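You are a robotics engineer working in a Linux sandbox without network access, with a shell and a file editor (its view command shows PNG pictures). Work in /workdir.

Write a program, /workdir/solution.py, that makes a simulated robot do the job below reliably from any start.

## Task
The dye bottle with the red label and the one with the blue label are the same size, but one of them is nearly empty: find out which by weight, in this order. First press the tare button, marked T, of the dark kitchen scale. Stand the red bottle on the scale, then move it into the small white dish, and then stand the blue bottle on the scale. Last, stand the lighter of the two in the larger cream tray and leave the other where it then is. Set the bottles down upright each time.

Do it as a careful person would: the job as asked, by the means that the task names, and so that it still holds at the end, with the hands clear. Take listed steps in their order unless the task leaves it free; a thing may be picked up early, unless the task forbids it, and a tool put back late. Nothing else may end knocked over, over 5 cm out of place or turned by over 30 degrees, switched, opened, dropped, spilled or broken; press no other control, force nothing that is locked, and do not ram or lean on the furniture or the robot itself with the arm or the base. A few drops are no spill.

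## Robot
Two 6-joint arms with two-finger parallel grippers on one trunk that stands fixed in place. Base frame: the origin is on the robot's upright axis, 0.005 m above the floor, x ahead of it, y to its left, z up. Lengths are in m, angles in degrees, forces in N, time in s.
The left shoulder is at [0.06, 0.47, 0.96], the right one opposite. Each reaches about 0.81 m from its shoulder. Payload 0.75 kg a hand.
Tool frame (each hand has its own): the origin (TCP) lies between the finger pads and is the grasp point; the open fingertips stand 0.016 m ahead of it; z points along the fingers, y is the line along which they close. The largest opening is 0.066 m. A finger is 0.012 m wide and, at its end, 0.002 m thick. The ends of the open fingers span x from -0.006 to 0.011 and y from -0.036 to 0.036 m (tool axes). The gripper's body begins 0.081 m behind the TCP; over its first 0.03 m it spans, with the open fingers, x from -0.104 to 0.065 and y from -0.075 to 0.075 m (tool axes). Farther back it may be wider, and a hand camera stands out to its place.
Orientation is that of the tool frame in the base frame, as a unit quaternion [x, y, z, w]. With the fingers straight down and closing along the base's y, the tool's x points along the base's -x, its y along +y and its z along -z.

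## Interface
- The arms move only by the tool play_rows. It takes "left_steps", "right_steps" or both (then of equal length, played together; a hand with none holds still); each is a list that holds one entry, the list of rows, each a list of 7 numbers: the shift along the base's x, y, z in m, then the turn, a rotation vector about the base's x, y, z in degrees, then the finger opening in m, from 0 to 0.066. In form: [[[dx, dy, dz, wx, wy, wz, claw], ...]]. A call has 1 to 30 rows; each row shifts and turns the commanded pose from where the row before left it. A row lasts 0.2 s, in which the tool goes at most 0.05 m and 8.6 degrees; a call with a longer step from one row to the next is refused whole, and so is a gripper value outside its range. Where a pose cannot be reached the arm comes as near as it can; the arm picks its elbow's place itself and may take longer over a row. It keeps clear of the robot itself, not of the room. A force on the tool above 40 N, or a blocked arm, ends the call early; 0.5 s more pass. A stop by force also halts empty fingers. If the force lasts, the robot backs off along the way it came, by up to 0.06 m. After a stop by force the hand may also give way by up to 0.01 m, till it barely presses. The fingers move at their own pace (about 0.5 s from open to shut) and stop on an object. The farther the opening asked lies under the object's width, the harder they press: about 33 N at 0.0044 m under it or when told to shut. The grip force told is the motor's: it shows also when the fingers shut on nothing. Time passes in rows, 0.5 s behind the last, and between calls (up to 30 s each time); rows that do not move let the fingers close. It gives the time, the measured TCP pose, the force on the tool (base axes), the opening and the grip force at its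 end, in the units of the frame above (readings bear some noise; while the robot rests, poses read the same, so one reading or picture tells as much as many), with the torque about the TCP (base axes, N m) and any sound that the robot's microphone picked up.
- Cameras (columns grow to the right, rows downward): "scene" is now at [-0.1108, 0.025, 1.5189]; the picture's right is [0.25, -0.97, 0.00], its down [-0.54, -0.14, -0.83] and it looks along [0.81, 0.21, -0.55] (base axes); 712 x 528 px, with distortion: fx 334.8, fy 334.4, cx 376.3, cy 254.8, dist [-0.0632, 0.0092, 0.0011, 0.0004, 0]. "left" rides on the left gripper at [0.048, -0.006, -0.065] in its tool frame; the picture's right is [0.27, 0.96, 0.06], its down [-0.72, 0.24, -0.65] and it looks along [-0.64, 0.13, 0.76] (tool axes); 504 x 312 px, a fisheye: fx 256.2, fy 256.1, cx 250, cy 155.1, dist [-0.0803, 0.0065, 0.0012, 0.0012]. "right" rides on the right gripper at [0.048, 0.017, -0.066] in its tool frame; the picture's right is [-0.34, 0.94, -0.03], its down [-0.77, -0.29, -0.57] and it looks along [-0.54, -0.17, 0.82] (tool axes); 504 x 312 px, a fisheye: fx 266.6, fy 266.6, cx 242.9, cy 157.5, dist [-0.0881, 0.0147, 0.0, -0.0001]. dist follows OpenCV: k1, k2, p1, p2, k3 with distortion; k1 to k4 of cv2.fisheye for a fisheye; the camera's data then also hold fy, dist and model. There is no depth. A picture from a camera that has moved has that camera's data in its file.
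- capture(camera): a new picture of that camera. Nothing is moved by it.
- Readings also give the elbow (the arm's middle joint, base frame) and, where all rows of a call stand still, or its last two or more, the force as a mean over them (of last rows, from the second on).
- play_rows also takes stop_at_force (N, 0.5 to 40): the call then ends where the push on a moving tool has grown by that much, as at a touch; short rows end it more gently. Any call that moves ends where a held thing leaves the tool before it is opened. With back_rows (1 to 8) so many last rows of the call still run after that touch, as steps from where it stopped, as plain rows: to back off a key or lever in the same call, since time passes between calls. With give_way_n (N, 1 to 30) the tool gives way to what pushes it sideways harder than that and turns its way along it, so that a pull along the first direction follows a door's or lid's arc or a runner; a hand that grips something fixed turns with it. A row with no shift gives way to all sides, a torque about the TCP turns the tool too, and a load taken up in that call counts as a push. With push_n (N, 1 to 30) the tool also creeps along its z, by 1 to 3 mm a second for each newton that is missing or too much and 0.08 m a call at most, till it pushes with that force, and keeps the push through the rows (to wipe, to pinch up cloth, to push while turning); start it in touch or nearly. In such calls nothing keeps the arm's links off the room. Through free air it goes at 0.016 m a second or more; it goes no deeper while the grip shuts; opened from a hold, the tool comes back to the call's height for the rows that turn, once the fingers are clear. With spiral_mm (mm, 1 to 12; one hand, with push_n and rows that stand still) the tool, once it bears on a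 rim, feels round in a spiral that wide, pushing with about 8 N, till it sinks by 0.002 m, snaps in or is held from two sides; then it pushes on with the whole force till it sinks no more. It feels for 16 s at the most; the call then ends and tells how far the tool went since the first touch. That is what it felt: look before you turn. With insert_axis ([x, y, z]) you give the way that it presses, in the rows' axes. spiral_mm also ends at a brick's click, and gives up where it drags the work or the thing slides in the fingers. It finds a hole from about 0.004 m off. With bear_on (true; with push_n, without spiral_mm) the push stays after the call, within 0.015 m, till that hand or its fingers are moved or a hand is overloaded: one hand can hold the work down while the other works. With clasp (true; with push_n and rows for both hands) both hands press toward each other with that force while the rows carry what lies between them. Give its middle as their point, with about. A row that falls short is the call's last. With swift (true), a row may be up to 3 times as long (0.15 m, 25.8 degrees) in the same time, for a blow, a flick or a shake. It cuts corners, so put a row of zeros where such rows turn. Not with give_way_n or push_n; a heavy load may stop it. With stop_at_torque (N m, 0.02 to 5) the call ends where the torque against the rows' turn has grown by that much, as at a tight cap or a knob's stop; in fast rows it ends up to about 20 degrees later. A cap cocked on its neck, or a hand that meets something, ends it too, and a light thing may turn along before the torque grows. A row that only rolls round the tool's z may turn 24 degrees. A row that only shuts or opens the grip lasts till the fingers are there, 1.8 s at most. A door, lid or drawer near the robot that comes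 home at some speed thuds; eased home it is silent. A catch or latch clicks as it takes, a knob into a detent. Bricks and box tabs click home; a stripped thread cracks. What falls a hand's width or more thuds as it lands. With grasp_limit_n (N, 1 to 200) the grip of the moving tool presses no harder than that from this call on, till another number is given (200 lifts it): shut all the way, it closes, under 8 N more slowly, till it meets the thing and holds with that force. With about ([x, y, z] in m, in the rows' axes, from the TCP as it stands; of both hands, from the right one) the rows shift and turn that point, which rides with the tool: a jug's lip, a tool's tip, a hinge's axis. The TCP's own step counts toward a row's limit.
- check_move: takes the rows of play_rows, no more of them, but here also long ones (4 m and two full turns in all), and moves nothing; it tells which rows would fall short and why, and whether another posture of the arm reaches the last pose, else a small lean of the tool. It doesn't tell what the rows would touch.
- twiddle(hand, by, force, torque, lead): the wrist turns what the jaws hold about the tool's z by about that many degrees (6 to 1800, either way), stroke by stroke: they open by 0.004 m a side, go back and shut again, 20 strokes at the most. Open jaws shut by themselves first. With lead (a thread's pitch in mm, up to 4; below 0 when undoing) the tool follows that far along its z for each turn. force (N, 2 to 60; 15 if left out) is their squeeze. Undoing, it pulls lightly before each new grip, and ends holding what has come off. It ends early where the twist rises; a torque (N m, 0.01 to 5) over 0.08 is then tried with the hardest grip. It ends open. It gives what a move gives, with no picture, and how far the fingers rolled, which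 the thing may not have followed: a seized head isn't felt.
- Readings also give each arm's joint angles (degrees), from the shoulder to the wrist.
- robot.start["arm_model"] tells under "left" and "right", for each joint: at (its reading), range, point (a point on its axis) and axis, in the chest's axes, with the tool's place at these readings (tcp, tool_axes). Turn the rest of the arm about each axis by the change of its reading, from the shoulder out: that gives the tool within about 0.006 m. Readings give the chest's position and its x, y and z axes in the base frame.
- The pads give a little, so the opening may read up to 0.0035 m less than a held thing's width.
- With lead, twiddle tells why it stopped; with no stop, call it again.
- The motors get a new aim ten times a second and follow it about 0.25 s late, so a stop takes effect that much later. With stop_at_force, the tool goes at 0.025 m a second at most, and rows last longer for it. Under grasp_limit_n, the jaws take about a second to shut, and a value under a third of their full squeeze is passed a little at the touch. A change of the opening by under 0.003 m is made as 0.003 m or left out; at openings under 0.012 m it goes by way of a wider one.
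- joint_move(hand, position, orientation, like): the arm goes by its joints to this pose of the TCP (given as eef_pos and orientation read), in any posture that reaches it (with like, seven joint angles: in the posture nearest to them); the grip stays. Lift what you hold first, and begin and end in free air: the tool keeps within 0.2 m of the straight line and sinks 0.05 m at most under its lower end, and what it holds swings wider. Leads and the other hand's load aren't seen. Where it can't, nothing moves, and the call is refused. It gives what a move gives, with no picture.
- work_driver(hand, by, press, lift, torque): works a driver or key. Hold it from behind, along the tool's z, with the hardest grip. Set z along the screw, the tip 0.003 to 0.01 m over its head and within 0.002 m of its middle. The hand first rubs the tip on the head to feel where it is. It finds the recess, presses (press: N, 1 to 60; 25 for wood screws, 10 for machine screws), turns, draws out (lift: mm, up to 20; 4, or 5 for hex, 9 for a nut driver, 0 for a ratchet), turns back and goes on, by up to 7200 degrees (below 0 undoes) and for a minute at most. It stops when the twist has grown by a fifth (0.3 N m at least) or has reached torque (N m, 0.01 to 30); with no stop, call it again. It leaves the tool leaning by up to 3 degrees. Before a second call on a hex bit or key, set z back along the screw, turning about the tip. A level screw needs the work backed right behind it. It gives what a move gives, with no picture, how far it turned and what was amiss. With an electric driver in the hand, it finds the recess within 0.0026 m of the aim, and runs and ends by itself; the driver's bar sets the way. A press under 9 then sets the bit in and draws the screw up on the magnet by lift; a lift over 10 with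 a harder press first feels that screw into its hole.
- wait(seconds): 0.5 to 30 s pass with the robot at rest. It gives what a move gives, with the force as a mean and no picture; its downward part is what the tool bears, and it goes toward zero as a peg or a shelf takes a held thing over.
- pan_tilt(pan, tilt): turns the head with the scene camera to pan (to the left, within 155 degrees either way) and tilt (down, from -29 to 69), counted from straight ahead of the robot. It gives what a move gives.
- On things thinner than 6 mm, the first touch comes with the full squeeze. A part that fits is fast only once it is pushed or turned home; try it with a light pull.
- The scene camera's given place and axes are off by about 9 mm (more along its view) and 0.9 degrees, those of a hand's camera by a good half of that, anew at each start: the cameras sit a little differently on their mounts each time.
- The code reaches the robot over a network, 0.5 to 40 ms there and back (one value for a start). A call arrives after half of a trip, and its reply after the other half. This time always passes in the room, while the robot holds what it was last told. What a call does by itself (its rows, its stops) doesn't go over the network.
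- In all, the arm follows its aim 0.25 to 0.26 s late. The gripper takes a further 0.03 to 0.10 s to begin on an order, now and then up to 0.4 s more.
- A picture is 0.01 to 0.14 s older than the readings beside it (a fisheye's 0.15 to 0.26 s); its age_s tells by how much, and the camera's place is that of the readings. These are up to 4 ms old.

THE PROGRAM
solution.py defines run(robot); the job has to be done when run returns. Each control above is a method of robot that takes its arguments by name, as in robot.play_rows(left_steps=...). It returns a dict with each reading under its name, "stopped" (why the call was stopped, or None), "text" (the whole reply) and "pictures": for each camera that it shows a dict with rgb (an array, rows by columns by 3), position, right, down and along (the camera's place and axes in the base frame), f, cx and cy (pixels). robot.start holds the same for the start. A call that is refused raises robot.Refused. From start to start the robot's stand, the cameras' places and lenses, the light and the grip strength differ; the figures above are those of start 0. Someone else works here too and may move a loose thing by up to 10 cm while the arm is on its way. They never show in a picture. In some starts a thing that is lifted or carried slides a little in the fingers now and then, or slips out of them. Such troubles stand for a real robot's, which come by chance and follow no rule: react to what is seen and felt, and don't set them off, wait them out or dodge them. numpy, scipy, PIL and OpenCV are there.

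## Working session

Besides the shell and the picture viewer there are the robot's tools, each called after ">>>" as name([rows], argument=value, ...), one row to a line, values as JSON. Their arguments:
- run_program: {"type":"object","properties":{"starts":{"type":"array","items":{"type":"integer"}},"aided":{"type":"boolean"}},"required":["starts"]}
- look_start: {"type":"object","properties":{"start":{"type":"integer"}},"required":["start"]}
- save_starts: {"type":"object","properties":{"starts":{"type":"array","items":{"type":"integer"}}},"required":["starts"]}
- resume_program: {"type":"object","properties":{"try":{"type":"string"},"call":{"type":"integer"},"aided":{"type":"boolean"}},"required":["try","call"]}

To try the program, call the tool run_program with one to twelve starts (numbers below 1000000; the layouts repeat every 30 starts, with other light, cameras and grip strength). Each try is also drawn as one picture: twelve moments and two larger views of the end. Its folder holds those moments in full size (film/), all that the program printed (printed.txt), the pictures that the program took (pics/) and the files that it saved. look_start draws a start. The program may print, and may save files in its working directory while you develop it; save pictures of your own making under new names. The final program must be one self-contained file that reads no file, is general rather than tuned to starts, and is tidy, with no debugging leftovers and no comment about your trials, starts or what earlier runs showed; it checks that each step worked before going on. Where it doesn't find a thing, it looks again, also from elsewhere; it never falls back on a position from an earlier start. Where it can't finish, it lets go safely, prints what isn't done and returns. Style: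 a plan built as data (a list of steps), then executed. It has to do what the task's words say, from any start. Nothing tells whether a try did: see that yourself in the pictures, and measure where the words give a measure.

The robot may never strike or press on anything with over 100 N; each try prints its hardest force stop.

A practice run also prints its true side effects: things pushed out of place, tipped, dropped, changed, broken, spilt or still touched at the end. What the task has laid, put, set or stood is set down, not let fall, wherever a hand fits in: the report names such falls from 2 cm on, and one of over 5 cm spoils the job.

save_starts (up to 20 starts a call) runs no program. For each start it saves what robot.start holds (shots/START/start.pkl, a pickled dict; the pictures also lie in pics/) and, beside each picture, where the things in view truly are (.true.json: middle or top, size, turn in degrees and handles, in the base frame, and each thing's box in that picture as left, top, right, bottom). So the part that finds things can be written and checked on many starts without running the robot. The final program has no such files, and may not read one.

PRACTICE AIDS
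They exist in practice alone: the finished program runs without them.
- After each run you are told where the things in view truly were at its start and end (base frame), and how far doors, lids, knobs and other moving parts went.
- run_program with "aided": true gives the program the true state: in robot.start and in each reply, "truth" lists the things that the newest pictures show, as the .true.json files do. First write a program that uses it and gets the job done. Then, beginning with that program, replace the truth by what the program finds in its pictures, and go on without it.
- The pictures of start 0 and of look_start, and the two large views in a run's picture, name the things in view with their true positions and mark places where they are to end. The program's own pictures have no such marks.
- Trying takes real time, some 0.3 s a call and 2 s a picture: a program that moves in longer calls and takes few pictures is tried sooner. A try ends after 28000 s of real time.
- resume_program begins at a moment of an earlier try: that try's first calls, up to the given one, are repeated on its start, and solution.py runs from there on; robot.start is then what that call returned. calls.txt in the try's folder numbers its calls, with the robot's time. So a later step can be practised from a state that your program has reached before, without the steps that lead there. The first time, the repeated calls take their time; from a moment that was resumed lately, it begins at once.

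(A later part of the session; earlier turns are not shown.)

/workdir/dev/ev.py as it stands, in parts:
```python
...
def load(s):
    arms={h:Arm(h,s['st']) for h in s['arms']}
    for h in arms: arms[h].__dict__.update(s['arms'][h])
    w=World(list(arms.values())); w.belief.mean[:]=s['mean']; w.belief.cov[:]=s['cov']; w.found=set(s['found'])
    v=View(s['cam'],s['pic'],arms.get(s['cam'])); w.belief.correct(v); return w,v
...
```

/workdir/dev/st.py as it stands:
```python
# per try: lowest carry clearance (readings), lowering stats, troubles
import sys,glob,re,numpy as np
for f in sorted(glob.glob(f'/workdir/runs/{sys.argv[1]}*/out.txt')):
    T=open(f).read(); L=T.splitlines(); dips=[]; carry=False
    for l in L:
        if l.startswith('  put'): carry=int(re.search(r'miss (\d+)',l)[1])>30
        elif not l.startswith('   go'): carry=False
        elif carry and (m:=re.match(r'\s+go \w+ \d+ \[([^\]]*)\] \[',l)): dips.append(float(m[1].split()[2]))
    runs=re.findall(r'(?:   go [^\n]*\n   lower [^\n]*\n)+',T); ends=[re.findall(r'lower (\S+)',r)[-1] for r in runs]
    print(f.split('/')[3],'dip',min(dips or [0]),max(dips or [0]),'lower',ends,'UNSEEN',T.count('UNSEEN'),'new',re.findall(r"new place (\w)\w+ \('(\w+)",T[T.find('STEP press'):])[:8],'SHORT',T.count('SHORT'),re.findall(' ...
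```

>>> run_program(starts=[45,40,51,52,53,54,55,56,57,58], aided=true)

```text
start 45: the program ran to its end; ended at 149 s after 81 calls; force stops 2, the hardest at 40 N; side effects: red dye tipped; red dye was dropped, not set down; picture: runs/016_start45/film.png
truly, at the start (base frame, m): kitchen scale tare button middle [0.323, 0.098, 0.923], slid to -0.0 (shut 0.0, open 0.002); dye bottle middle [0.526, -0.057, 0.967], turned 145.0 degrees; kitchen scale pan top [0.437, 0.071, 0.922], turned -131.0 degrees; gem dish top [0.6, -0.004, 0.907], turned 131.0 degrees; dye bottle middle [0.474, 0.238, 0.967], turned 128.0 degrees; finished work tray top [0.576, 0.177, 0.907], turned 136.0 degrees; dye bottle cap middle [0.474, 0.238, 1.025], turned 128.0 degrees; dye bottle cap middle [0.526, -0.057, 1.025], turned 145.0 degrees; kitchen scale middle [0.424, 0.083, 0.913], turned -131.0 degrees; finished work tray middle [0.576, 0.177, 0.913], turned 136.0 degrees; gem dish middle [0.6, -0.004, 0.913], turned 131.0 degrees
truly, at the end (base frame, m): kitchen scale tare button middle [0.323, 0.098, 0.923], slid to -0.0 (shut 0.0, open 0.002); dye bottle middle [0.682, 0.123, 0.932], turned 144.0 degrees; kitchen scale pan top [0.437, 0.071, 0.922], turned -131.0 degrees; gem dish top [0.6, -0.004, 0.907], turned 131.0 degrees; dye bottle middle [0.474, 0.238, 0.967], turned 128.0 degrees; finished work tray top [0.576, 0.177, 0.907], turned 136.0 degrees
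truly, parts that move: kitchen scale tare button slides from 0 (shut) to 2 (open) mm: -0 at the start, -0 to 2 on the way, -0 at the end
Trouble with 'stand the red bottle on the scale and read its weight': the left arm was stopped: stopped in row 3 (left hand): the force on the tool passed its limit at 40 N (the readings are from after the stop); the commanded pose is now the measured one.
Trouble with 'stand the red bottle on the scale and read its weight': there is no clear way to the red bottle.
Trouble with 'stand the red bottle on the scale and read its weight': there is no clear way to the red bottle.
Trouble with 'stand the red bottle on the scale and read its weight': there is no clear way to the red bottle.
Trouble with 'stand the red bottle on the scale and read its weight': there is no clear way to the red bottle.
Not done: stand the red bottle on the scale and read its weight; move the red bottle into the dish; stand the blue bottle on the scale and read its weight; stand the lighter bottle in the tray; clear the hands and check the outcome.

start 40: the program ran to its end; ended at 165 s after 151 calls; force stops 0; side effects: none; picture: runs/016_start40/film.png
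truly, at the start (base frame, m): kitchen scale tare button middle [0.344, 0.178, 0.929], slid to -0.0 (shut 0.0, open 0.002); dye bottle middle [0.574, 0.031, 0.973], turned 126.0 degrees; kitchen scale pan top [0.46, 0.16, 0.928], turned -126.0 degrees; gem dish top [0.648, 0.112, 0.913], turned 143.0 degrees; dye bottle middle [0.488, 0.326, 0.973], turned 161.0 degrees; finished work tray top [0.607, 0.272, 0.913], turned 144.0 degrees; dye bottle cap middle [0.488, 0.326, 1.031], turned 161.0 degrees; kitchen scale middle [0.446, 0.171, 0.919], turned -126.0 degrees; dye bottle cap middle [0.574, 0.031, 1.031], turned 126.0 degrees; finished work tray middle [0.607, 0.272, 0.919], turned 144.0 degrees; gem dish middle [0.648, 0.112, 0.919], turned 143.0 degrees
truly, at the end (base frame, m): kitchen scale tare button middle [0.344, 0.178, 0.929], slid to -0.0 (shut 0.0, open 0.002); dye bottle middle [0.605, 0.27, 0.977], turned 147.0 degrees; kitchen scale pan top [0.46, 0.16, 0.928], turned -126.0 degrees; gem dish top [0.648, 0.112, 0.913], turned 143.0 degrees; dye bottle middle [0.46, 0.16, 0.991], turned 141.0 degrees; finished work tray top [0.607, 0.272, 0.913], turned 144.0 degrees
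truly, parts that move: kitchen scale tare button slides from 0 (shut) to 2 (open) mm: -0 at the start, -0 to 2 on the way, -0 at the end
The red bottle weighs 71 g.
The blue bottle weighs 196 g.
Done.

start 51: the program ran to its end; ended at 312 s after 189 calls; force stops 0; side effects: none; picture: runs/016_start51/film.png
truly, at the start (base frame, m): kitchen scale tare button middle [0.437, -0.011, 0.939], slid to -0.0 (shut 0.0, open 0.002); dye bottle middle [0.643, -0.175, 0.982], turned 127.0 degrees; kitchen scale pan top [0.547, -0.054, 0.938], turned -139.0 degrees; gem dish top [0.722, -0.12, 0.923], turned 125.0 degrees; dye bottle middle [0.601, 0.125, 0.982], turned 136.0 degrees; finished work tray top [0.688, 0.069, 0.923], turned 137.0 degrees; dye bottle cap middle [0.601, 0.125, 1.04], turned 136.0 degrees; kitchen scale middle [0.535, -0.04, 0.929], turned -139.0 degrees; dye bottle cap middle [0.643, -0.175, 1.04], turned 127.0 degrees
truly, at the end (base frame, m): kitchen scale tare button middle [0.437, -0.011, 0.939], slid to -0.0 (shut 0.0, open 0.002); dye bottle middle [0.689, 0.068, 0.986], turned 161.0 degrees; kitchen scale pan top [0.547, -0.054, 0.938], turned -139.0 degrees; gem dish top [0.722, -0.12, 0.923], turned 125.0 degrees; dye bottle middle [0.587, -0.057, 1.0], turned 125.0 degrees; finished work tray top [0.688, 0.069, 0.923], turned 137.0 degrees
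truly, parts that move: kitchen scale tare button slides from 0 (shut) to 2 (open) mm: -0 at the start, -0 to 2 on the way, -0 at the end
The red bottle weighs 71 g.
The blue bottle weighs 196 g.
Done.

start 52: the program ran to its end; ended at 164 s after 143 calls; force stops 0; side effects: none; picture: runs/016_start52/film.png
truly, at the start (base frame, m): kitchen scale tare button middle [0.328, 0.155, 0.931], slid to -0.0 (shut 0.0, open 0.002); dye bottle middle [0.534, -0.028, 0.975], turned 152.0 degrees; kitchen scale pan top [0.438, 0.115, 0.93], turned -138.0 degrees; gem dish top [0.612, 0.037, 0.915], turned 140.0 degrees; dye bottle middle [0.494, 0.275, 0.975], turned 136.0 degrees; finished work tray top [0.586, 0.22, 0.915], turned 119.0 degrees; dye bottle cap middle [0.494, 0.275, 1.033], turned 136.0 degrees; kitchen scale middle [0.426, 0.128, 0.921], turned -138.0 degrees; dye bottle cap middle [0.534, -0.028, 1.033], turned 152.0 degrees; finished work tray middle [0.586, 0.22, 0.921], turned 119.0 degrees; gem dish middle [0.612, 0.037, 0.921], turned 140.0 degrees
truly, at the end (base frame, m): kitchen scale tare button middle [0.328, 0.155, 0.931], slid to -0.0 (shut 0.0, open 0.002); dye bottle middle [0.591, 0.222, 0.979], turned 171.0 degrees; kitchen scale pan top [0.438, 0.115, 0.93], turned -138.0 degrees; gem dish top [0.612, 0.037, 0.915], turned 140.0 degrees; dye bottle middle [0.438, 0.115, 0.993], turned 119.0 degrees; finished work tray top [0.586, 0.22, 0.915], turned 119.0 degrees
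truly, parts that move: kitchen scale tare button slides from 0 (shut) to 2 (open) mm: -0 at the start, -0 to 2 on the way, -0 at the end
The red bottle weighs 71 g.
The blue bottle weighs 196 g.
Done.

start 53: the program ran to its end; ended at 272 s after 188 calls; force stops 1, the hardest at 40 N; side effects: none; picture: runs/016_start53/film.png
truly, at the start (base frame, m): kitchen scale tare button middle [0.363, 0.104, 0.922], slid to -0.0 (shut 0.0, open 0.002); dye bottle middle [0.549, -0.078, 0.966], turned 121.0 degrees; kitchen scale pan top [0.474, 0.065, 0.921], turned -137.0 degrees; gem dish top [0.641, -0.01, 0.906], turned 139.0 degrees; dye bottle middle [0.54, 0.234, 0.966], turned 136.0 degrees; finished work tray top [0.631, 0.153, 0.906], turned 124.0 degrees; dye bottle cap middle [0.54, 0.234, 1.024], turned 136.0 degrees; dye bottle cap middle [0.549, -0.078, 1.024], turned 121.0 degrees; kitchen scale middle [0.462, 0.078, 0.912], turned -137.0 degrees; finished work tray middle [0.631, 0.153, 0.912], turned 124.0 degrees; gem dish middle [0.641, -0.01, 0.912], turned 139.0 degrees
truly, at the end (base frame, m): kitchen scale tare button middle [0.363, 0.104, 0.922], slid to -0.0 (shut 0.0, open 0.002); dye bottle middle [0.631, 0.15, 0.97], turned 128.0 degrees; kitchen scale pan top [0.474, 0.065, 0.921], turned -137.0 degrees; gem dish top [0.641, -0.01, 0.906], turned 139.0 degrees; dye bottle middle [0.452, 0.065, 0.984], turned 116.0 degrees; finished work tray top [0.631, 0.153, 0.906], turned 124.0 degrees
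truly, parts that move: kitchen scale tare button slides from 0 (shut) to 2 (open) mm: -0 at the start, -0 to 2 on the way, -0 at the end
Trouble with 'stand the red bottle on the scale and read its weight': the left arm was stopped: stopped in row 3 (left hand): the force on the tool passed its limit at 40 N (the readings are from after the stop); the commanded pose is now the measured one.
The red bottle weighs 71 g.
The blue bottle weighs 196 g.
Done.

start 54: the program ran to its end; ended at 191 s after 156 calls; force stops 0; side effects: none; picture: runs/016_start54/film.png
truly, at the start (base frame, m): kitchen scale tare button middle [0.322, 0.15, 0.938], slid to -0.0 (shut 0.0, open 0.002); dye bottle middle [0.517, -0.022, 0.981], turned 128.0 degrees; kitchen scale pan top [0.432, 0.108, 0.937], turned -139.0 degrees; gem dish top [0.613, 0.056, 0.922], turned 147.0 degrees; dye bottle middle [0.487, 0.28, 0.981], turned 153.0 degrees; finished work tray top [0.568, 0.205, 0.922], turned 132.0 degrees; dye bottle cap middle [0.487, 0.28, 1.039], turned 153.0 degrees; kitchen scale middle [0.42, 0.122, 0.928], turned -139.0 degrees; dye bottle cap middle [0.517, -0.022, 1.039], turned 128.0 degrees; finished work tray middle [0.568, 0.205, 0.928], turned 132.0 degrees; gem dish middle [0.613, 0.056, 0.928], turned 147.0 degrees
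truly, at the end (base frame, m): kitchen scale tare button middle [0.322, 0.15, 0.938], slid to -0.0 (shut 0.0, open 0.002); dye bottle middle [0.565, 0.205, 0.985], turned 145.0 degrees; kitchen scale pan top [0.432, 0.108, 0.937], turned -139.0 degrees; gem dish top [0.613, 0.056, 0.922], turned 147.0 degrees; dye bottle middle [0.43, 0.108, 0.999], turned 134.0 degrees; finished work tray top [0.568, 0.205, 0.922], turned 132.0 degrees
truly, parts that move: kitchen scale tare button slides from 0 (shut) to 2 (open) mm: -0 at the start, -0 to 2 on the way, -0 at the end
The red bottle weighs 71 g.
The blue bottle weighs 196 g.
Trouble with 'stand the lighter bottle in the tray': the bottle slipped out of the fingers.
Done.

start 55: the program ran to its end; ended at 172 s after 145 calls; force stops 0; side effects: none; picture: runs/016_start55/film.png
truly, at the start (base frame, m): kitchen scale tare button middle [0.343, 0.144, 0.93], slid to -0.0 (shut 0.0, open 0.002); dye bottle middle [0.549, -0.039, 0.974], turned 123.0 degrees; kitchen scale pan top [0.453, 0.102, 0.929], turned -138.0 degrees; gem dish top [0.634, 0.015, 0.914], turned 128.0 degrees; dye bottle middle [0.512, 0.265, 0.974], turned 142.0 degrees; finished work tray top [0.592, 0.198, 0.914], turned 133.0 degrees; dye bottle cap middle [0.512, 0.265, 1.032], turned 142.0 degrees; kitchen scale middle [0.441, 0.116, 0.92], turned -138.0 degrees; dye bottle cap middle [0.549, -0.039, 1.032], turned 123.0 degrees; finished work tray middle [0.592, 0.198, 0.92], turned 133.0 degrees; gem dish middle [0.634, 0.015, 0.92], turned 128.0 degrees
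truly, at the end (base frame, m): kitchen scale tare button middle [0.343, 0.144, 0.93], slid to -0.0 (shut 0.0, open 0.002); dye bottle middle [0.589, 0.197, 0.978], turned 140.0 degrees; kitchen scale pan top [0.453, 0.102, 0.929], turned -138.0 degrees; gem dish top [0.634, 0.015, 0.914], turned 128.0 degrees; dye bottle middle [0.454, 0.102, 0.992], turned 124.0 degrees; finished work tray top [0.592, 0.198, 0.914], turned 133.0 degrees
truly, parts that move: kitchen scale tare button slides from 0 (shut) to 2 (open) mm: -0 at the start, -0 to 2 on the way, -0 at the end
The red bottle weighs 71 g.
The blue bottle weighs 196 g.
Done.

start 56: the program ran to its end; ended at 204 s after 142 calls; force stops 0; side effects: none; picture: runs/016_start56/film.png
truly, at the start (base frame, m): kitchen scale tare button middle [0.352, 0.12, 0.929], slid to -0.0 (shut 0.0, open 0.002); dye bottle middle [0.52, -0.07, 0.973], turned 116.0 degrees; kitchen scale pan top [0.458, 0.069, 0.928], turned -143.0 degrees; gem dish top [0.6, -0.033, 0.913], turned 115.0 degrees; dye bottle middle [0.521, 0.222, 0.973], turned 113.0 degrees; finished work tray top [0.617, 0.153, 0.913], turned 143.0 degrees; dye bottle cap middle [0.521, 0.222, 1.031], turned 113.0 degrees; dye bottle cap middle [0.52, -0.07, 1.031], turned 116.0 degrees; kitchen scale middle [0.447, 0.083, 0.919], turned -143.0 degrees; gem dish middle [0.6, -0.033, 0.919], turned 115.0 degrees; finished work tray middle [0.617, 0.153, 0.919], turned 143.0 degrees
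truly, at the end (base frame, m): kitchen scale tare button middle [0.352, 0.119, 0.929], slid to -0.0 (shut 0.0, open 0.002); dye bottle middle [0.619, 0.154, 0.977], turned 120.0 degrees; kitchen scale pan top [0.458, 0.069, 0.928], turned -143.0 degrees; gem dish top [0.6, -0.033, 0.913], turned 115.0 degrees; dye bottle middle [0.439, 0.072, 0.991], turned 95.0 degrees; finished work tray top [0.617, 0.153, 0.913], turned 143.0 degrees
truly, parts that move: kitchen scale tare button slides from 0 (shut) to 2 (open) mm: -0 at the start, -0 to 2 on the way, -0 at the end
The red bottle weighs 71 g.
The blue bottle weighs 196 g.
Done.

start 57: the program ran to its end; ended at 164 s after 145 calls; force stops 0; side effects: none; picture: runs/016_start57/film.png
truly, at the start (base frame, m): kitchen scale tare button middle [0.315, 0.13, 0.938], slid to -0.0 (shut 0.0, open 0.002); dye bottle middle [0.522, -0.027, 0.981], turned 153.0 degrees; kitchen scale pan top [0.429, 0.103, 0.937], turned -131.0 degrees; gem dish top [0.598, 0.034, 0.922], turned 143.0 degrees; dye bottle middle [0.477, 0.267, 0.981], turned 146.0 degrees; finished work tray top [0.569, 0.216, 0.922], turned 130.0 degrees; dye bottle cap middle [0.477, 0.267, 1.039], turned 146.0 degrees; kitchen scale middle [0.416, 0.115, 0.928], turned -131.0 degrees; dye bottle cap middle [0.522, -0.027, 1.039], turned 153.0 degrees; finished work tray middle [0.569, 0.216, 0.928], turned 130.0 degrees; gem dish middle [0.598, 0.034, 0.928], turned 143.0 degrees
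truly, at the end (base frame, m): kitchen scale tare button middle [0.315, 0.13, 0.938], slid to -0.0 (shut 0.0, open 0.002); dye bottle middle [0.573, 0.218, 0.985], turned 172.0 degrees; kitchen scale pan top [0.429, 0.103, 0.937], turned -131.0 degrees; gem dish top [0.598, 0.034, 0.922], turned 143.0 degrees; dye bottle middle [0.431, 0.103, 0.999], turned 128.0 degrees; finished work tray top [0.569, 0.216, 0.922], turned 130.0 degrees
truly, parts that move: kitchen scale tare button slides from 0 (shut) to 2 (open) mm: -0 at the start, -0 to 2 on the way, -0 at the end
The red bottle weighs 71 g.
The blue bottle weighs 196 g.
Done.

start 58: the program ran to its end; ended at 171 s after 149 calls; force stops 0; side effects: none; picture: runs/016_start58/film.png
truly, at the start (base frame, m): kitchen scale tare button middle [0.312, 0.136, 0.934], slid to -0.0 (shut 0.0, open 0.002); dye bottle middle [0.524, -0.041, 0.977], turned 138.0 degrees; kitchen scale pan top [0.423, 0.095, 0.933], turned -138.0 degrees; gem dish top [0.606, 0.026, 0.918], turned 156.0 degrees; dye bottle middle [0.461, 0.247, 0.977], turned 146.0 degrees; finished work tray top [0.565, 0.2, 0.918], turned 145.0 degrees; dye bottle cap middle [0.461, 0.247, 1.035], turned 146.0 degrees; kitchen scale middle [0.411, 0.108, 0.924], turned -138.0 degrees; dye bottle cap middle [0.524, -0.041, 1.035], turned 138.0 degrees; finished work tray middle [0.565, 0.2, 0.924], turned 145.0 degrees; gem dish middle [0.606, 0.026, 0.924], turned 156.0 degrees
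truly, at the end (base frame, m): kitchen scale tare button middle [0.312, 0.136, 0.934], slid to -0.0 (shut 0.0, open 0.002); dye bottle middle [0.567, 0.201, 0.981], turned 158.0 degrees; kitchen scale pan top [0.423, 0.095, 0.933], turned -138.0 degrees; gem dish top [0.606, 0.026, 0.918], turned 156.0 degrees; dye bottle middle [0.423, 0.095, 0.995], turned 128.0 degrees; finished work tray top [0.565, 0.2, 0.918], turned 145.0 degrees
truly, parts that move: kitchen scale tare button slides from 0 (shut) to 2 (open) mm: -0 at the start, -0 to 2 on the way, -0 at the end
The red bottle weighs 71 g.
The blue bottle weighs 196 g.
Done.
```

```bash
cd /workdir && python3 dev/st.py 01[5-9] | cut -c1-260
```

```text
015_start18 dip -1.1 3.9 lower ['-0.3', '-1.9', '0.8', '-1.2', '-2.9'] UNSEEN 1 new [('r', 'red'), ('r', 'blue'), ('s', 'red'), ('s', 'red')] SHORT 0 []
015_start36 dip -3.8 7.4 lower ['-0.1', '2.4', '-1.2', '3.1'] UNSEEN 0 new [('s', 'dish'), ('s', 'red')] SHORT 0 []
015_start39 dip -2.3 8.7 lower ['-1.1', '0.4', '-0.9', '0.4'] UNSEEN 2 new [('s', 'dish'), ('r', 'blue'), ('s', 'blue')] SHORT 0 []
015_start40 dip -9.1 10.4 lower ['0.2', '32.7', '1.4', '-0.1', '0.6', '-2.7'] UNSEEN 0 new [('s', 'scale'), ('s', 'red'), ('s', 'blue'), ('s', 'yellow'), ('s', 'tray'), ('s', 'dish'), ('s', 'red')] SHORT 0 ['there is no clear way to set the red bottle down']
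015_start44 dip -4.9 6.7 lower ['-0.6', '1.2', '-0.8', '-0.3'] UNSEEN 1 new [('s', 'dish'), ('r', 'red'), ('s', 'red')] SHORT 0 []
015_start45 dip -14.0 9.9 lower ['1.0', '1.9', '0.8', '1.4'] UNSEEN 0 new [] SHORT 0 []
015_start46 dip -17.1 11.7 lower ['-1.1', '0.2', '-0.7', '-1.2'] UNSEEN 0 new [('s', 'red')] SHORT 0 []
015_start47 dip -14.7 8.8 lower ['-0.3', '3.5', '7.6', '3.1'] UNSEEN 0 new [('s', 'red'), ('s', 'blue'), ('s', 'red')] SHORT 0 []
015_start49 dip -13.6 6.3 lower ['-1.5', '4.4', '-0.6', '-1.6'] UNSEEN 0 new [('l', 'red'), ('s', 'red'), ('s', 'red')] SHORT 0 []
015_start50 dip -0.4 8.5 lower ['-1.4', '1.5', '-1.4', '2.1'] UNSEEN 1 new [('s', 'scale'), ('s', 'red'), ('s', 'blue'), ('s', 'yellow'), ('s', 'tray'), ('s', 'dish'), ('r', 'red'), ('r', 'red')] SHORT 0 ['the bottle slipped out of the fingers']
016_start40 dip -8.2 3.8 lower ['-1.1', '0.1', '-2.6', '-3.2'] UNSEEN 0 new [('s', 'blue'), ('s', 'red')] SHORT 0 []
016_start45 dip -11.1 9.2 lower ['21.1'] UNSEEN 0 new [('s', 'scale'), ('s', 'red'), ('s', 'blue'), ('s', 'yellow'), ('s', 'tray'), ('s', 'dish'), ('s', 'scale'), ('s', 'red')] SHORT 0 ['the left arm was stopped: stopped in row 3 (left hand): the force on the 
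016_start51 dip -3.6 8.0 lower ['1.7', '1.5', '-0.7', '1.1', '0.4'] UNSEEN 2 new [('l', 'red'), ('l', 'blue'), ('l', 'yellow'), ('s', 'blue'), ('s', 'red'), ('s', 'yellow')] SHORT 0 []
016_start52 dip -10.3 2.9 lower ['0.0', '2.8', '-2.2', '3.3'] UNSEEN 0 new [('s', 'red'), ('s', 'red'), ('l', 'blue'), ('s', 'red')] SHORT 0 []
016_start53 dip -18.5 8.2 lower ['0.3', '-0.4', '1.6', '-2.0', '-3.1'] UNSEEN 1 new [('s', 'scale'), ('s', 'red'), ('s', 'blue'), ('s', 'yellow'), ('s', 'tray'), ('r', 'dish'), ('s', 'red'), ('l', 'blue')] SHORT 0 ['the left arm was stopped: stopped in row 3 (
016_start54 dip -6.7 4.6 lower ['-0.9', '2.3', '-3.2', '-1.4'] UNSEEN 0 new [('s', 'red'), ('s', 'blue'), ('s', 'scale'), ('s', 'red'), ('s', 'blue'), ('s', 'yellow'), ('s', 'tray'), ('s', 'red')] SHORT 0 ['the bottle slipped out of the fingers']
016_start55 dip -9.7 3.5 lower ['-1.7', '1.5', '0.5', '-2.7'] UNSEEN 0 new [('s', 'dish'), ('l', 'red'), ('s', 'red')] SHORT 0 []
016_start56 dip -7.9 4.2 lower ['-0.6', '1.2', '1.1', '0.3'] UNSEEN 1 new [('s', 'dish')] SHORT 0 []
016_start57 dip -6.2 1.9 lower ['0.3', '0.0', '0.5', '3.1'] UNSEEN 0 new [('s', 'red')] SHORT 0 []
016_start58 dip -8.7 2.5 lower ['-0.5', '0.8', '-0.0', '0.8'] UNSEEN 0 new [] SHORT 0 []
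```

```bash
cd /workdir && sed -n '/STEP stand the red/,$p' runs/016_start45/out.txt | cut -c1-150 | head -64; echo ....; sed -n '/STEP stand the red/,/TROUBLE/p' runs/016_start53/out.txt | cut -c1-150 | tail -12
```

```text
STEP stand the red bottle on the scale and read its weight
 look 40s scene  S[-1,-1,-1] T[0,-1,-1] D[0,-1,-1] R[-1,-1,-1] Y[1,-3,-1] 
  way red left 1.3 [ -44.8   53.9   35.9  -20.4   40.2 -147.7] pitch 36.0
   go left 10 [ 5.4  4.5 -4.3] [-21.1  18.5 -10. ] 0.066   
 look 44s left  R[-4,-4,-2] [1, -1, 1, -2, 1, -5]
  way red left 0.5 [ -45.3   53.8   36.6  -20.7   39.  -147.3] pitch 36.0
   go left 4 [-2.   0.  -0.2] [-19.2  20.6  -6.4] 0.066   
 look 46s left  R[-4,-4,-2] [2, -2, 1, -2, 1, -5]
   go left 3 [ 0.9  0.3 -0.1] [-21.   20.4  -4.5] 0.066   
   go left 4  [-23.4  22.3  -0.3] 0.0352   
 look 49s shut  R[-6,-4,-2]t0/1 
   go left 4 [ 1.  -1.5 -1. ] [-23.   22.9  -9.7] 0.0352   
 look 50s left  no-scale R[-3,-3,-1]t6/1 [1, -2, 1, -2, 1, -4]
 look 50s scene  S[-3,-2,-2] T[-2,-4,-2] no-dish R[-4,-3,-1]t2/1 B[-1,-3,-2] 
  put red ('scale',) seen 0.4 miss 158 [ 2.4 -2.  -3.9] [ 46.6  -3.2 -33.3]
   go left 6 [ 25.5 -33.9 -11.1] [-24.2  23.7 -10.3] 0.0352 stopped in row 3 (left hand): the force on the tool passed its limit at 40 N (the readings
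TROUBLE the left arm was stopped: stopped in row 3 (left hand): the force on the tool passed its limit at 40 N (the readings are from after the stop);
 look 53s left  R[-4,-3,-2]t6/2 [1, -2, 0, -2, 1, -4]
 look 53s scene  S[-3,-2,-2] T[-2,-4,-2] no-dish R[-4,-3,-1]t3/2 B[-1,-3,-2] 
  put red () seen 3.4 miss 195 [ 2.5 -2.1 -3.6] [ 46.3  -3.9 -33.5]
   go left 5 [ 0.8 -1.5 -9.4] [ 28.1 -25.1   8.1] 0.0352   
   go left 6 [-0.   0.2 -2.6] [-11.1   6.9  -5.4] 0.0352   
   go left 6 [-2.   0.8  9.2] [ 0.6 -1.6  5.1] 0.0352   
   go left 2 [ 0.7 -0.6 -1.1] [-6.7  2.3  1.4] 0.0352   
 look 60s left  R[-5,-5,0]t6/1 Y[-4,-7,-3] [1, -2, 1, -1, 2, -5]
 look 60s scene  S[-3,-3,-3] T[-2,-5,-3] D[-4,-5,-3] R[-5,-4,0]t1/1 B[-1,-4,-3] 
  put red () seen 0.4 miss 195 [ 2.3 -1.6 -3.7] [ 47.1  -4.  -32.4]
   go left 5 [ 6.8  5.5 -8.1] [-23.3  14.   -9.9] 0.0352 stopped in row 5 (left hand): the force on the tool passed its limit at 40 N (the readings ar
   go left 1 [1.  1.  2.7] [ 26.7 -17.3   6.8] 0.0352   
   lower 41.8 2.7
   go left 1 [ 0.2 -0.1 -6. ] [ 31.7 -19.1   6.4] 0.0352   
   lower 31.8 -6.0
   go left 2 [ 0.4  0.4 -3.2] [ 32.3 -21.2   5.6] 0.0352   
   lower 24.6 -3.2
   go left 1 [-0.7 -0.6  0.6] [ 30.9 -19.3   5.2] 0.0352   
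   lower 21.2 0.6
   go left 1 [-0.1  0.2  3.3] [ 28.3 -19.3   5.9] 0.0352   
   lower 20.4 3.3
   go left 1 [-0.5  1.3  5.5] [-27.6  19.4  -9.1] 0.0352   
   lower 22.0 5.5
   go left 1 [0.2 0.7 3.1] [-26.4  18.2  -6.6] 0.0352   
   lower 21.1 3.1
   go left 1 [0.7 0.6 4. ] [-7.3  6.2  3.7] 0.0352   
   lower 21.1 4.0
   go left 3 [-0.2 -3.  -8.7] [-29.   21.  -10.4] 0.0352   
   go left 3  [-22.7  15.1  -7.7] 0.066   thud
   go left 6 [ 3.   0.9 -5.4] [ 19.7 -13.3   4.4] 0.066   
   go left 22 [-0.2  0.9 11.8] [ 8.9  5.2 11.2] 0.066   
    new place scene ('scale', 79, 80, 3, None)
    new place scene ('red', 93, 94, 4, None)
    new place scene ('blue', 106, 106, 4, None)
    new place scene ('yellow', 95, 108, 9, None)
    new place scene ('tray', 0.71, 52, 0, None)
    new place scene ('dish', 0.76, 56, 0, None)
 look 77s scene  S T[-8,-14,-4] D[-10,-14,-4] R B Y 
   go left 18 [-8.9  0.5 -7.1] [-17.3   6.3  -5.4] 0.066   
 look 85s left  no-scale T[-6,-5,-5] D[-7,-6,-5] R[-6,-7,-5]t90/90 B[-6,-5,-4] Y[-6,-7,-5] [0, -2, 0, -2, 2, -5]
   go left 2 [-0.1  0.6  0.2] [-19.8   5.2  -8.4] 0.066   
 look 90s left  no-scale T[-5,-5,-4] D[-6,-5,-4] R[-5,-6,-5]t91/90 B[-6,-5,-4] Y[-6,-6,-4] [-1, -3, 0, -2, 2, -6]
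TROUBLE there is no clear way to the red bottle
   go left 17 [ 4.1  1.4 12. ] [ 7.8  5.8 11.3] 0.066   
    new place scene ('scale', 79, 80, 3, None)
    new place scene ('red', 93, 94, 4, None)
    new place scene ('blue', 106, 106, 4, None)
....
  way red left 1.4 [ -42.8   57.9   31.9  -34.3   33.5 -141.4] pitch 26.0
   go left 3 [0.3 0.5 0.2] [-20.4  18.3  -3.8] 0.0659   
 look 52s left  R[1,5,8] [0, -6, -3, 0, -3, 0]
   go left 3 [-0.8 -0.4  0.3] [-21.9  20.3  -3.2] 0.0659   
   go left 4  [-23.8  21.   -0.2] 0.0352   
 look 55s shut  R[2,7,8] 
   go left 5 [-1.6 -1.8 -2.3] [-26.3  22.1  -9.2] 0.0352   
 look 57s left  no-scale R[0,4,10]t1/1 [0, -5, -3, 1, -3, 0]
 look 57s scene  S[0,3,8] no-tray no-dish R[0,4,10]t0/1 
  put red ('scale',) seen 0.8 miss 161 [ 1.2  0.3 -0.9] [ 49.7   0.1 -28.5]
   go left 7 [ 22.7 -37.  -12. ] [-24.8  23.1  -9.7] 0.0352 stopped in row 3 (left hand): the force on the tool passed its limit at 40 N (the readings
TROUBLE the left arm was stopped: stopped in row 3 (left hand): the force on the tool passed its limit at 40 N (the readings are from after the stop);
```

View /workdir/runs/016_start45/film.png

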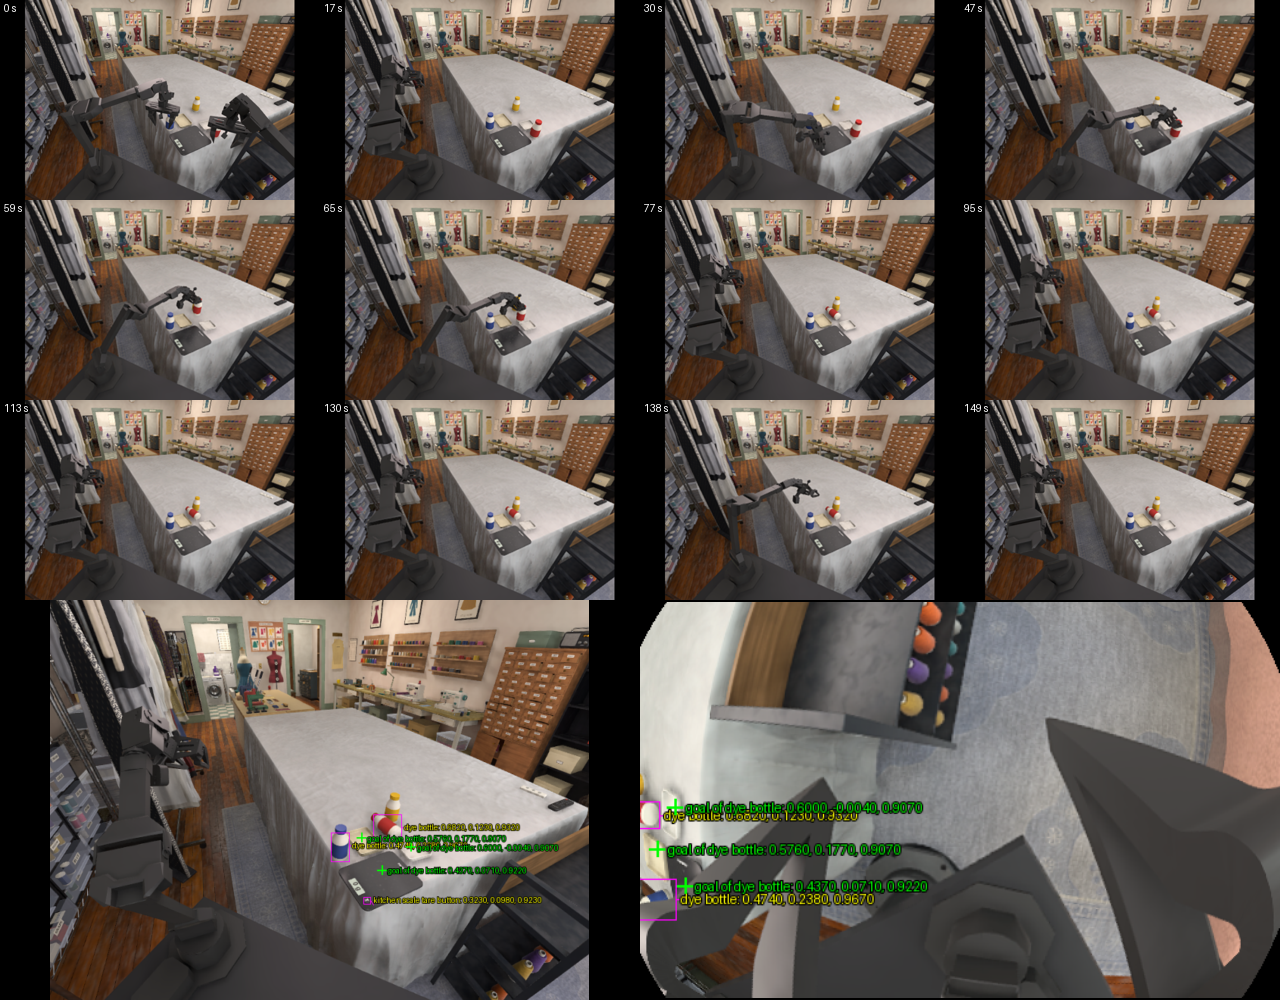

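```bash
cd /workdir && grep -B3 -A2 -e "-18.5\]" runs/016_start53/out.txt | cut -c1-130; python3 - <<'E'
import pickle
L=pickle.load(open('/workdir/runs/016_start45/log.pkl','rb'))
for n,a,o in L[1:]:
    if o.get('stopped'): print(o['text'][:420]); print([[round(x,3) for x in r] for r in list(a.values())[0][0]])
E
cd dev; OMP_NUM_THREADS=1 python3 fr.py >/dev/null; python3 - <<'E'
import pickle,numpy as np
np.set_printoptions(precision=1,suppress=True,linewidth=200)
R=pickle.load(open('/tmp/fr.pkl','rb')); DG=np.pi/180; X=[]
for r,D in R.items():
    for i,d in enumerate(D):
        F=np.linalg.solve(d['J'],d['tau'])[:3]; X.append((d['q'][2]/DG,np.linalg.norm(F)))
        if d['bad'] and r.startswith('016'):
            print(r,d['q0'][:3]/DG,d['q'][:3]/DG,np.diff(d['aims'][:,1:3],axis=0).T/DG)
            for e in D[i+1:i+3]: print('   then daim',(e['aims'][-1]-e['aims'][0])[:3]/DG,'dq',(e['q']-e['q0'])[:3]/DG,'e',(e['aims'][-1]-e['q'])[:3]/DG)
X=np.array(X)
for lo in range(15,75,5): x=X[(X[:,0]>lo)&(X[:,0]<lo+5),1]; print(lo,len(x),np.percentile(x,[50,90,100]))
E
```

```text
 look 245s left  no-tray R[-2,3,6]t1/1 Y[1,3,4] [-2, -11, -5, -1, -3, 1]
 look 245s scene  S[-2,2,5] T[-1,3,5] D[0,2,5] R[-3,3,6]t1/1 B[-1,1,5] 
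  put red ('tray',) seen 0.3 miss 163 [ 2.4 -0.2 -0.9] [ 53.8  -0.1 -19.7]
   go left 5 [  3.   -0.7 -18.5] [ 25.2 -14.3  -1.3] 0.035   
   go left 4 [0.5 0.2 2.4] [21.1 -8.6 -1.3] 0.035   
   go left 6 [-1.4  1.4  2.3] [ 4.3 -1.6  2. ] 0.035   
time_s: 52.6
left_eef_pos: [0.5183, -0.0536, 1.0583]
left_orientation: [0.744, -0.501, 0.393, 0.202]
left_wrist_force: [-24.2, 23.7, -10.3]
left_torque: [-0.27, -0.17, 0.07]
left_width: 0.0352
left_grip_force: 28.2
left_joint angles: [45.2, 41.7, 0.0, 41.4, 17.3, 46.8, 151.4]
left_elbow: [0.2322, 0.2972, 1.1442]
right_eef_pos: [0.2992, -0.6217, 1.2368]
right_orientation: [0.946, -0.145, 0.285, 0.05]
right_wrist_force
[[-0.005, 0.012, 0.027, -0.798, -1.27, 0.346, 0], [-0.004, 0.005, 0.0, -0.161, 0.126, 0.129, 0], [-0.004, 0.006, -0.001, 0.066, -0.089, 0.206, 0], [-0.004, 0.007, -0.001, 0.085, -0.096, 0.237, 0], [-0.006, 0.009, -0.001, 0.09, -0.134, 0.249, 0], [-0.006, 0.01, -0.001, 0.116, -0.143, 0.293, 0]]
time_s: 62.1
left_eef_pos: [0.6207, 0.0497, 1.0601]
left_orientation: [0.787, -0.427, 0.42, 0.145]
left_wrist_force: [-23.3, 14.0, -9.9]
left_torque: [-0.12, -0.32, 0.08]
left_width: 0.0352
left_grip_force: 27.9
left_joint angles: [33.8, 43.0, 0.0, 39.0, 15.0, 47.0, 151.8]
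left_elbow: [0.2661, 0.332, 1.139]
right_eef_pos: [0.2992, -0.6216, 1.2368]
right_orientation: [0.946, -0.145, 0.285, 0.05]
right_wrist_force: [0.
[[-0.006, -0.009, 0.026, -0.184, -0.517, -0.765, 0], [-0.012, -0.007, 0.018, -0.78, -1.225, -1.11, 0], [-0.008, -0.009, -0.0, 0.021, -0.042, -0.952, 0], [-0.008, -0.009, -0.0, 0.02, -0.042, -0.953, 0], [-0.008, -0.009, -0.0, 0.02, -0.043, -0.952, 0]]
016_start45 [-45.4  55.4  25.9] [-45.2  53.1  30. ] [[-4.6 -2.3 -2.3 -2.3 -2.8 -2.8]
 [ 3.9  4.1  4.1  4.1  4.8  4.8]]
   then daim [ 4.5 -2.6  0.5] dq [ 4.3 -0.  -0.6] e [ 0.2 -2.6  1.2]
   then daim [ 5.6  1.2 -0.6] dq [ 5.6 -1.   1.2] e [ 0.2 -0.5 -0.6]
016_start45 [-30.   54.4  30.1] [-33.8  54.3  27.6] [[ 0.6 -2.6 -0.6 -0.4 -0.4]
 [-5.7  2.   1.2  0.8  0.8]]
   then daim [ 0.  -1.9  1.9] dq [0.1 0.  0.2] e [-0.1 -1.9  1.7]
   then daim [-0.3 -0.3  1.3] dq [-0.2 -0.2  2. ] e [-0.2 -2.   1.1]
016_start53 [-42.7  59.8  20.7] [-42.3  57.4  24.7] [[-4.8 -2.6 -2.6 -2.6 -1.9 -1.9 -1.9]
 [ 3.8  4.7  4.7  4.7  3.4  3.4  3.4]]
   then daim [ 1.5 -5.3  9.6] dq [ 1.1 -2.5  8.2] e [ 0.3 -2.8  1.4]
   then daim [ 0.2 -1.1  0.6] dq [ 0.1 -1.3  0.8] e [ 0.4 -2.6  1.2]
016_start54 [-32.9  48.4  43.4] [-33.   49.1  35.3] [[ 0.1  0.1  0.1  0. ]
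 [-2.6 -2.6 -2.6  0. ]]
   then daim [0. 0. 0.] dq [ 0.   0.  -0.1] e [-0.  -0.   0.1]
   then daim [ 1.5 -9.6  2.1] dq [ 1.4 -7.4  0.4] e [ 0.1 -2.2  1.8]
15 3 [26.1 32.4 33.9]
20 22 [33.1 35.5 36.1]
25 72 [29.  35.5 38.5]
30 147 [24.3 34.2 39. ]
35 189 [21.7 31.9 36.4]
40 119 [16.2 29.3 34.5]
45 69 [23.7 27.8 30.6]
50 91 [19.5 25.6 28.4]
55 48 [19.  23.9 25.6]
60 45 [19.3 23.1 24.7]
65 59 [17.6 22.1 24.7]
70 109 [ 7.6 18.6 23.5]
```

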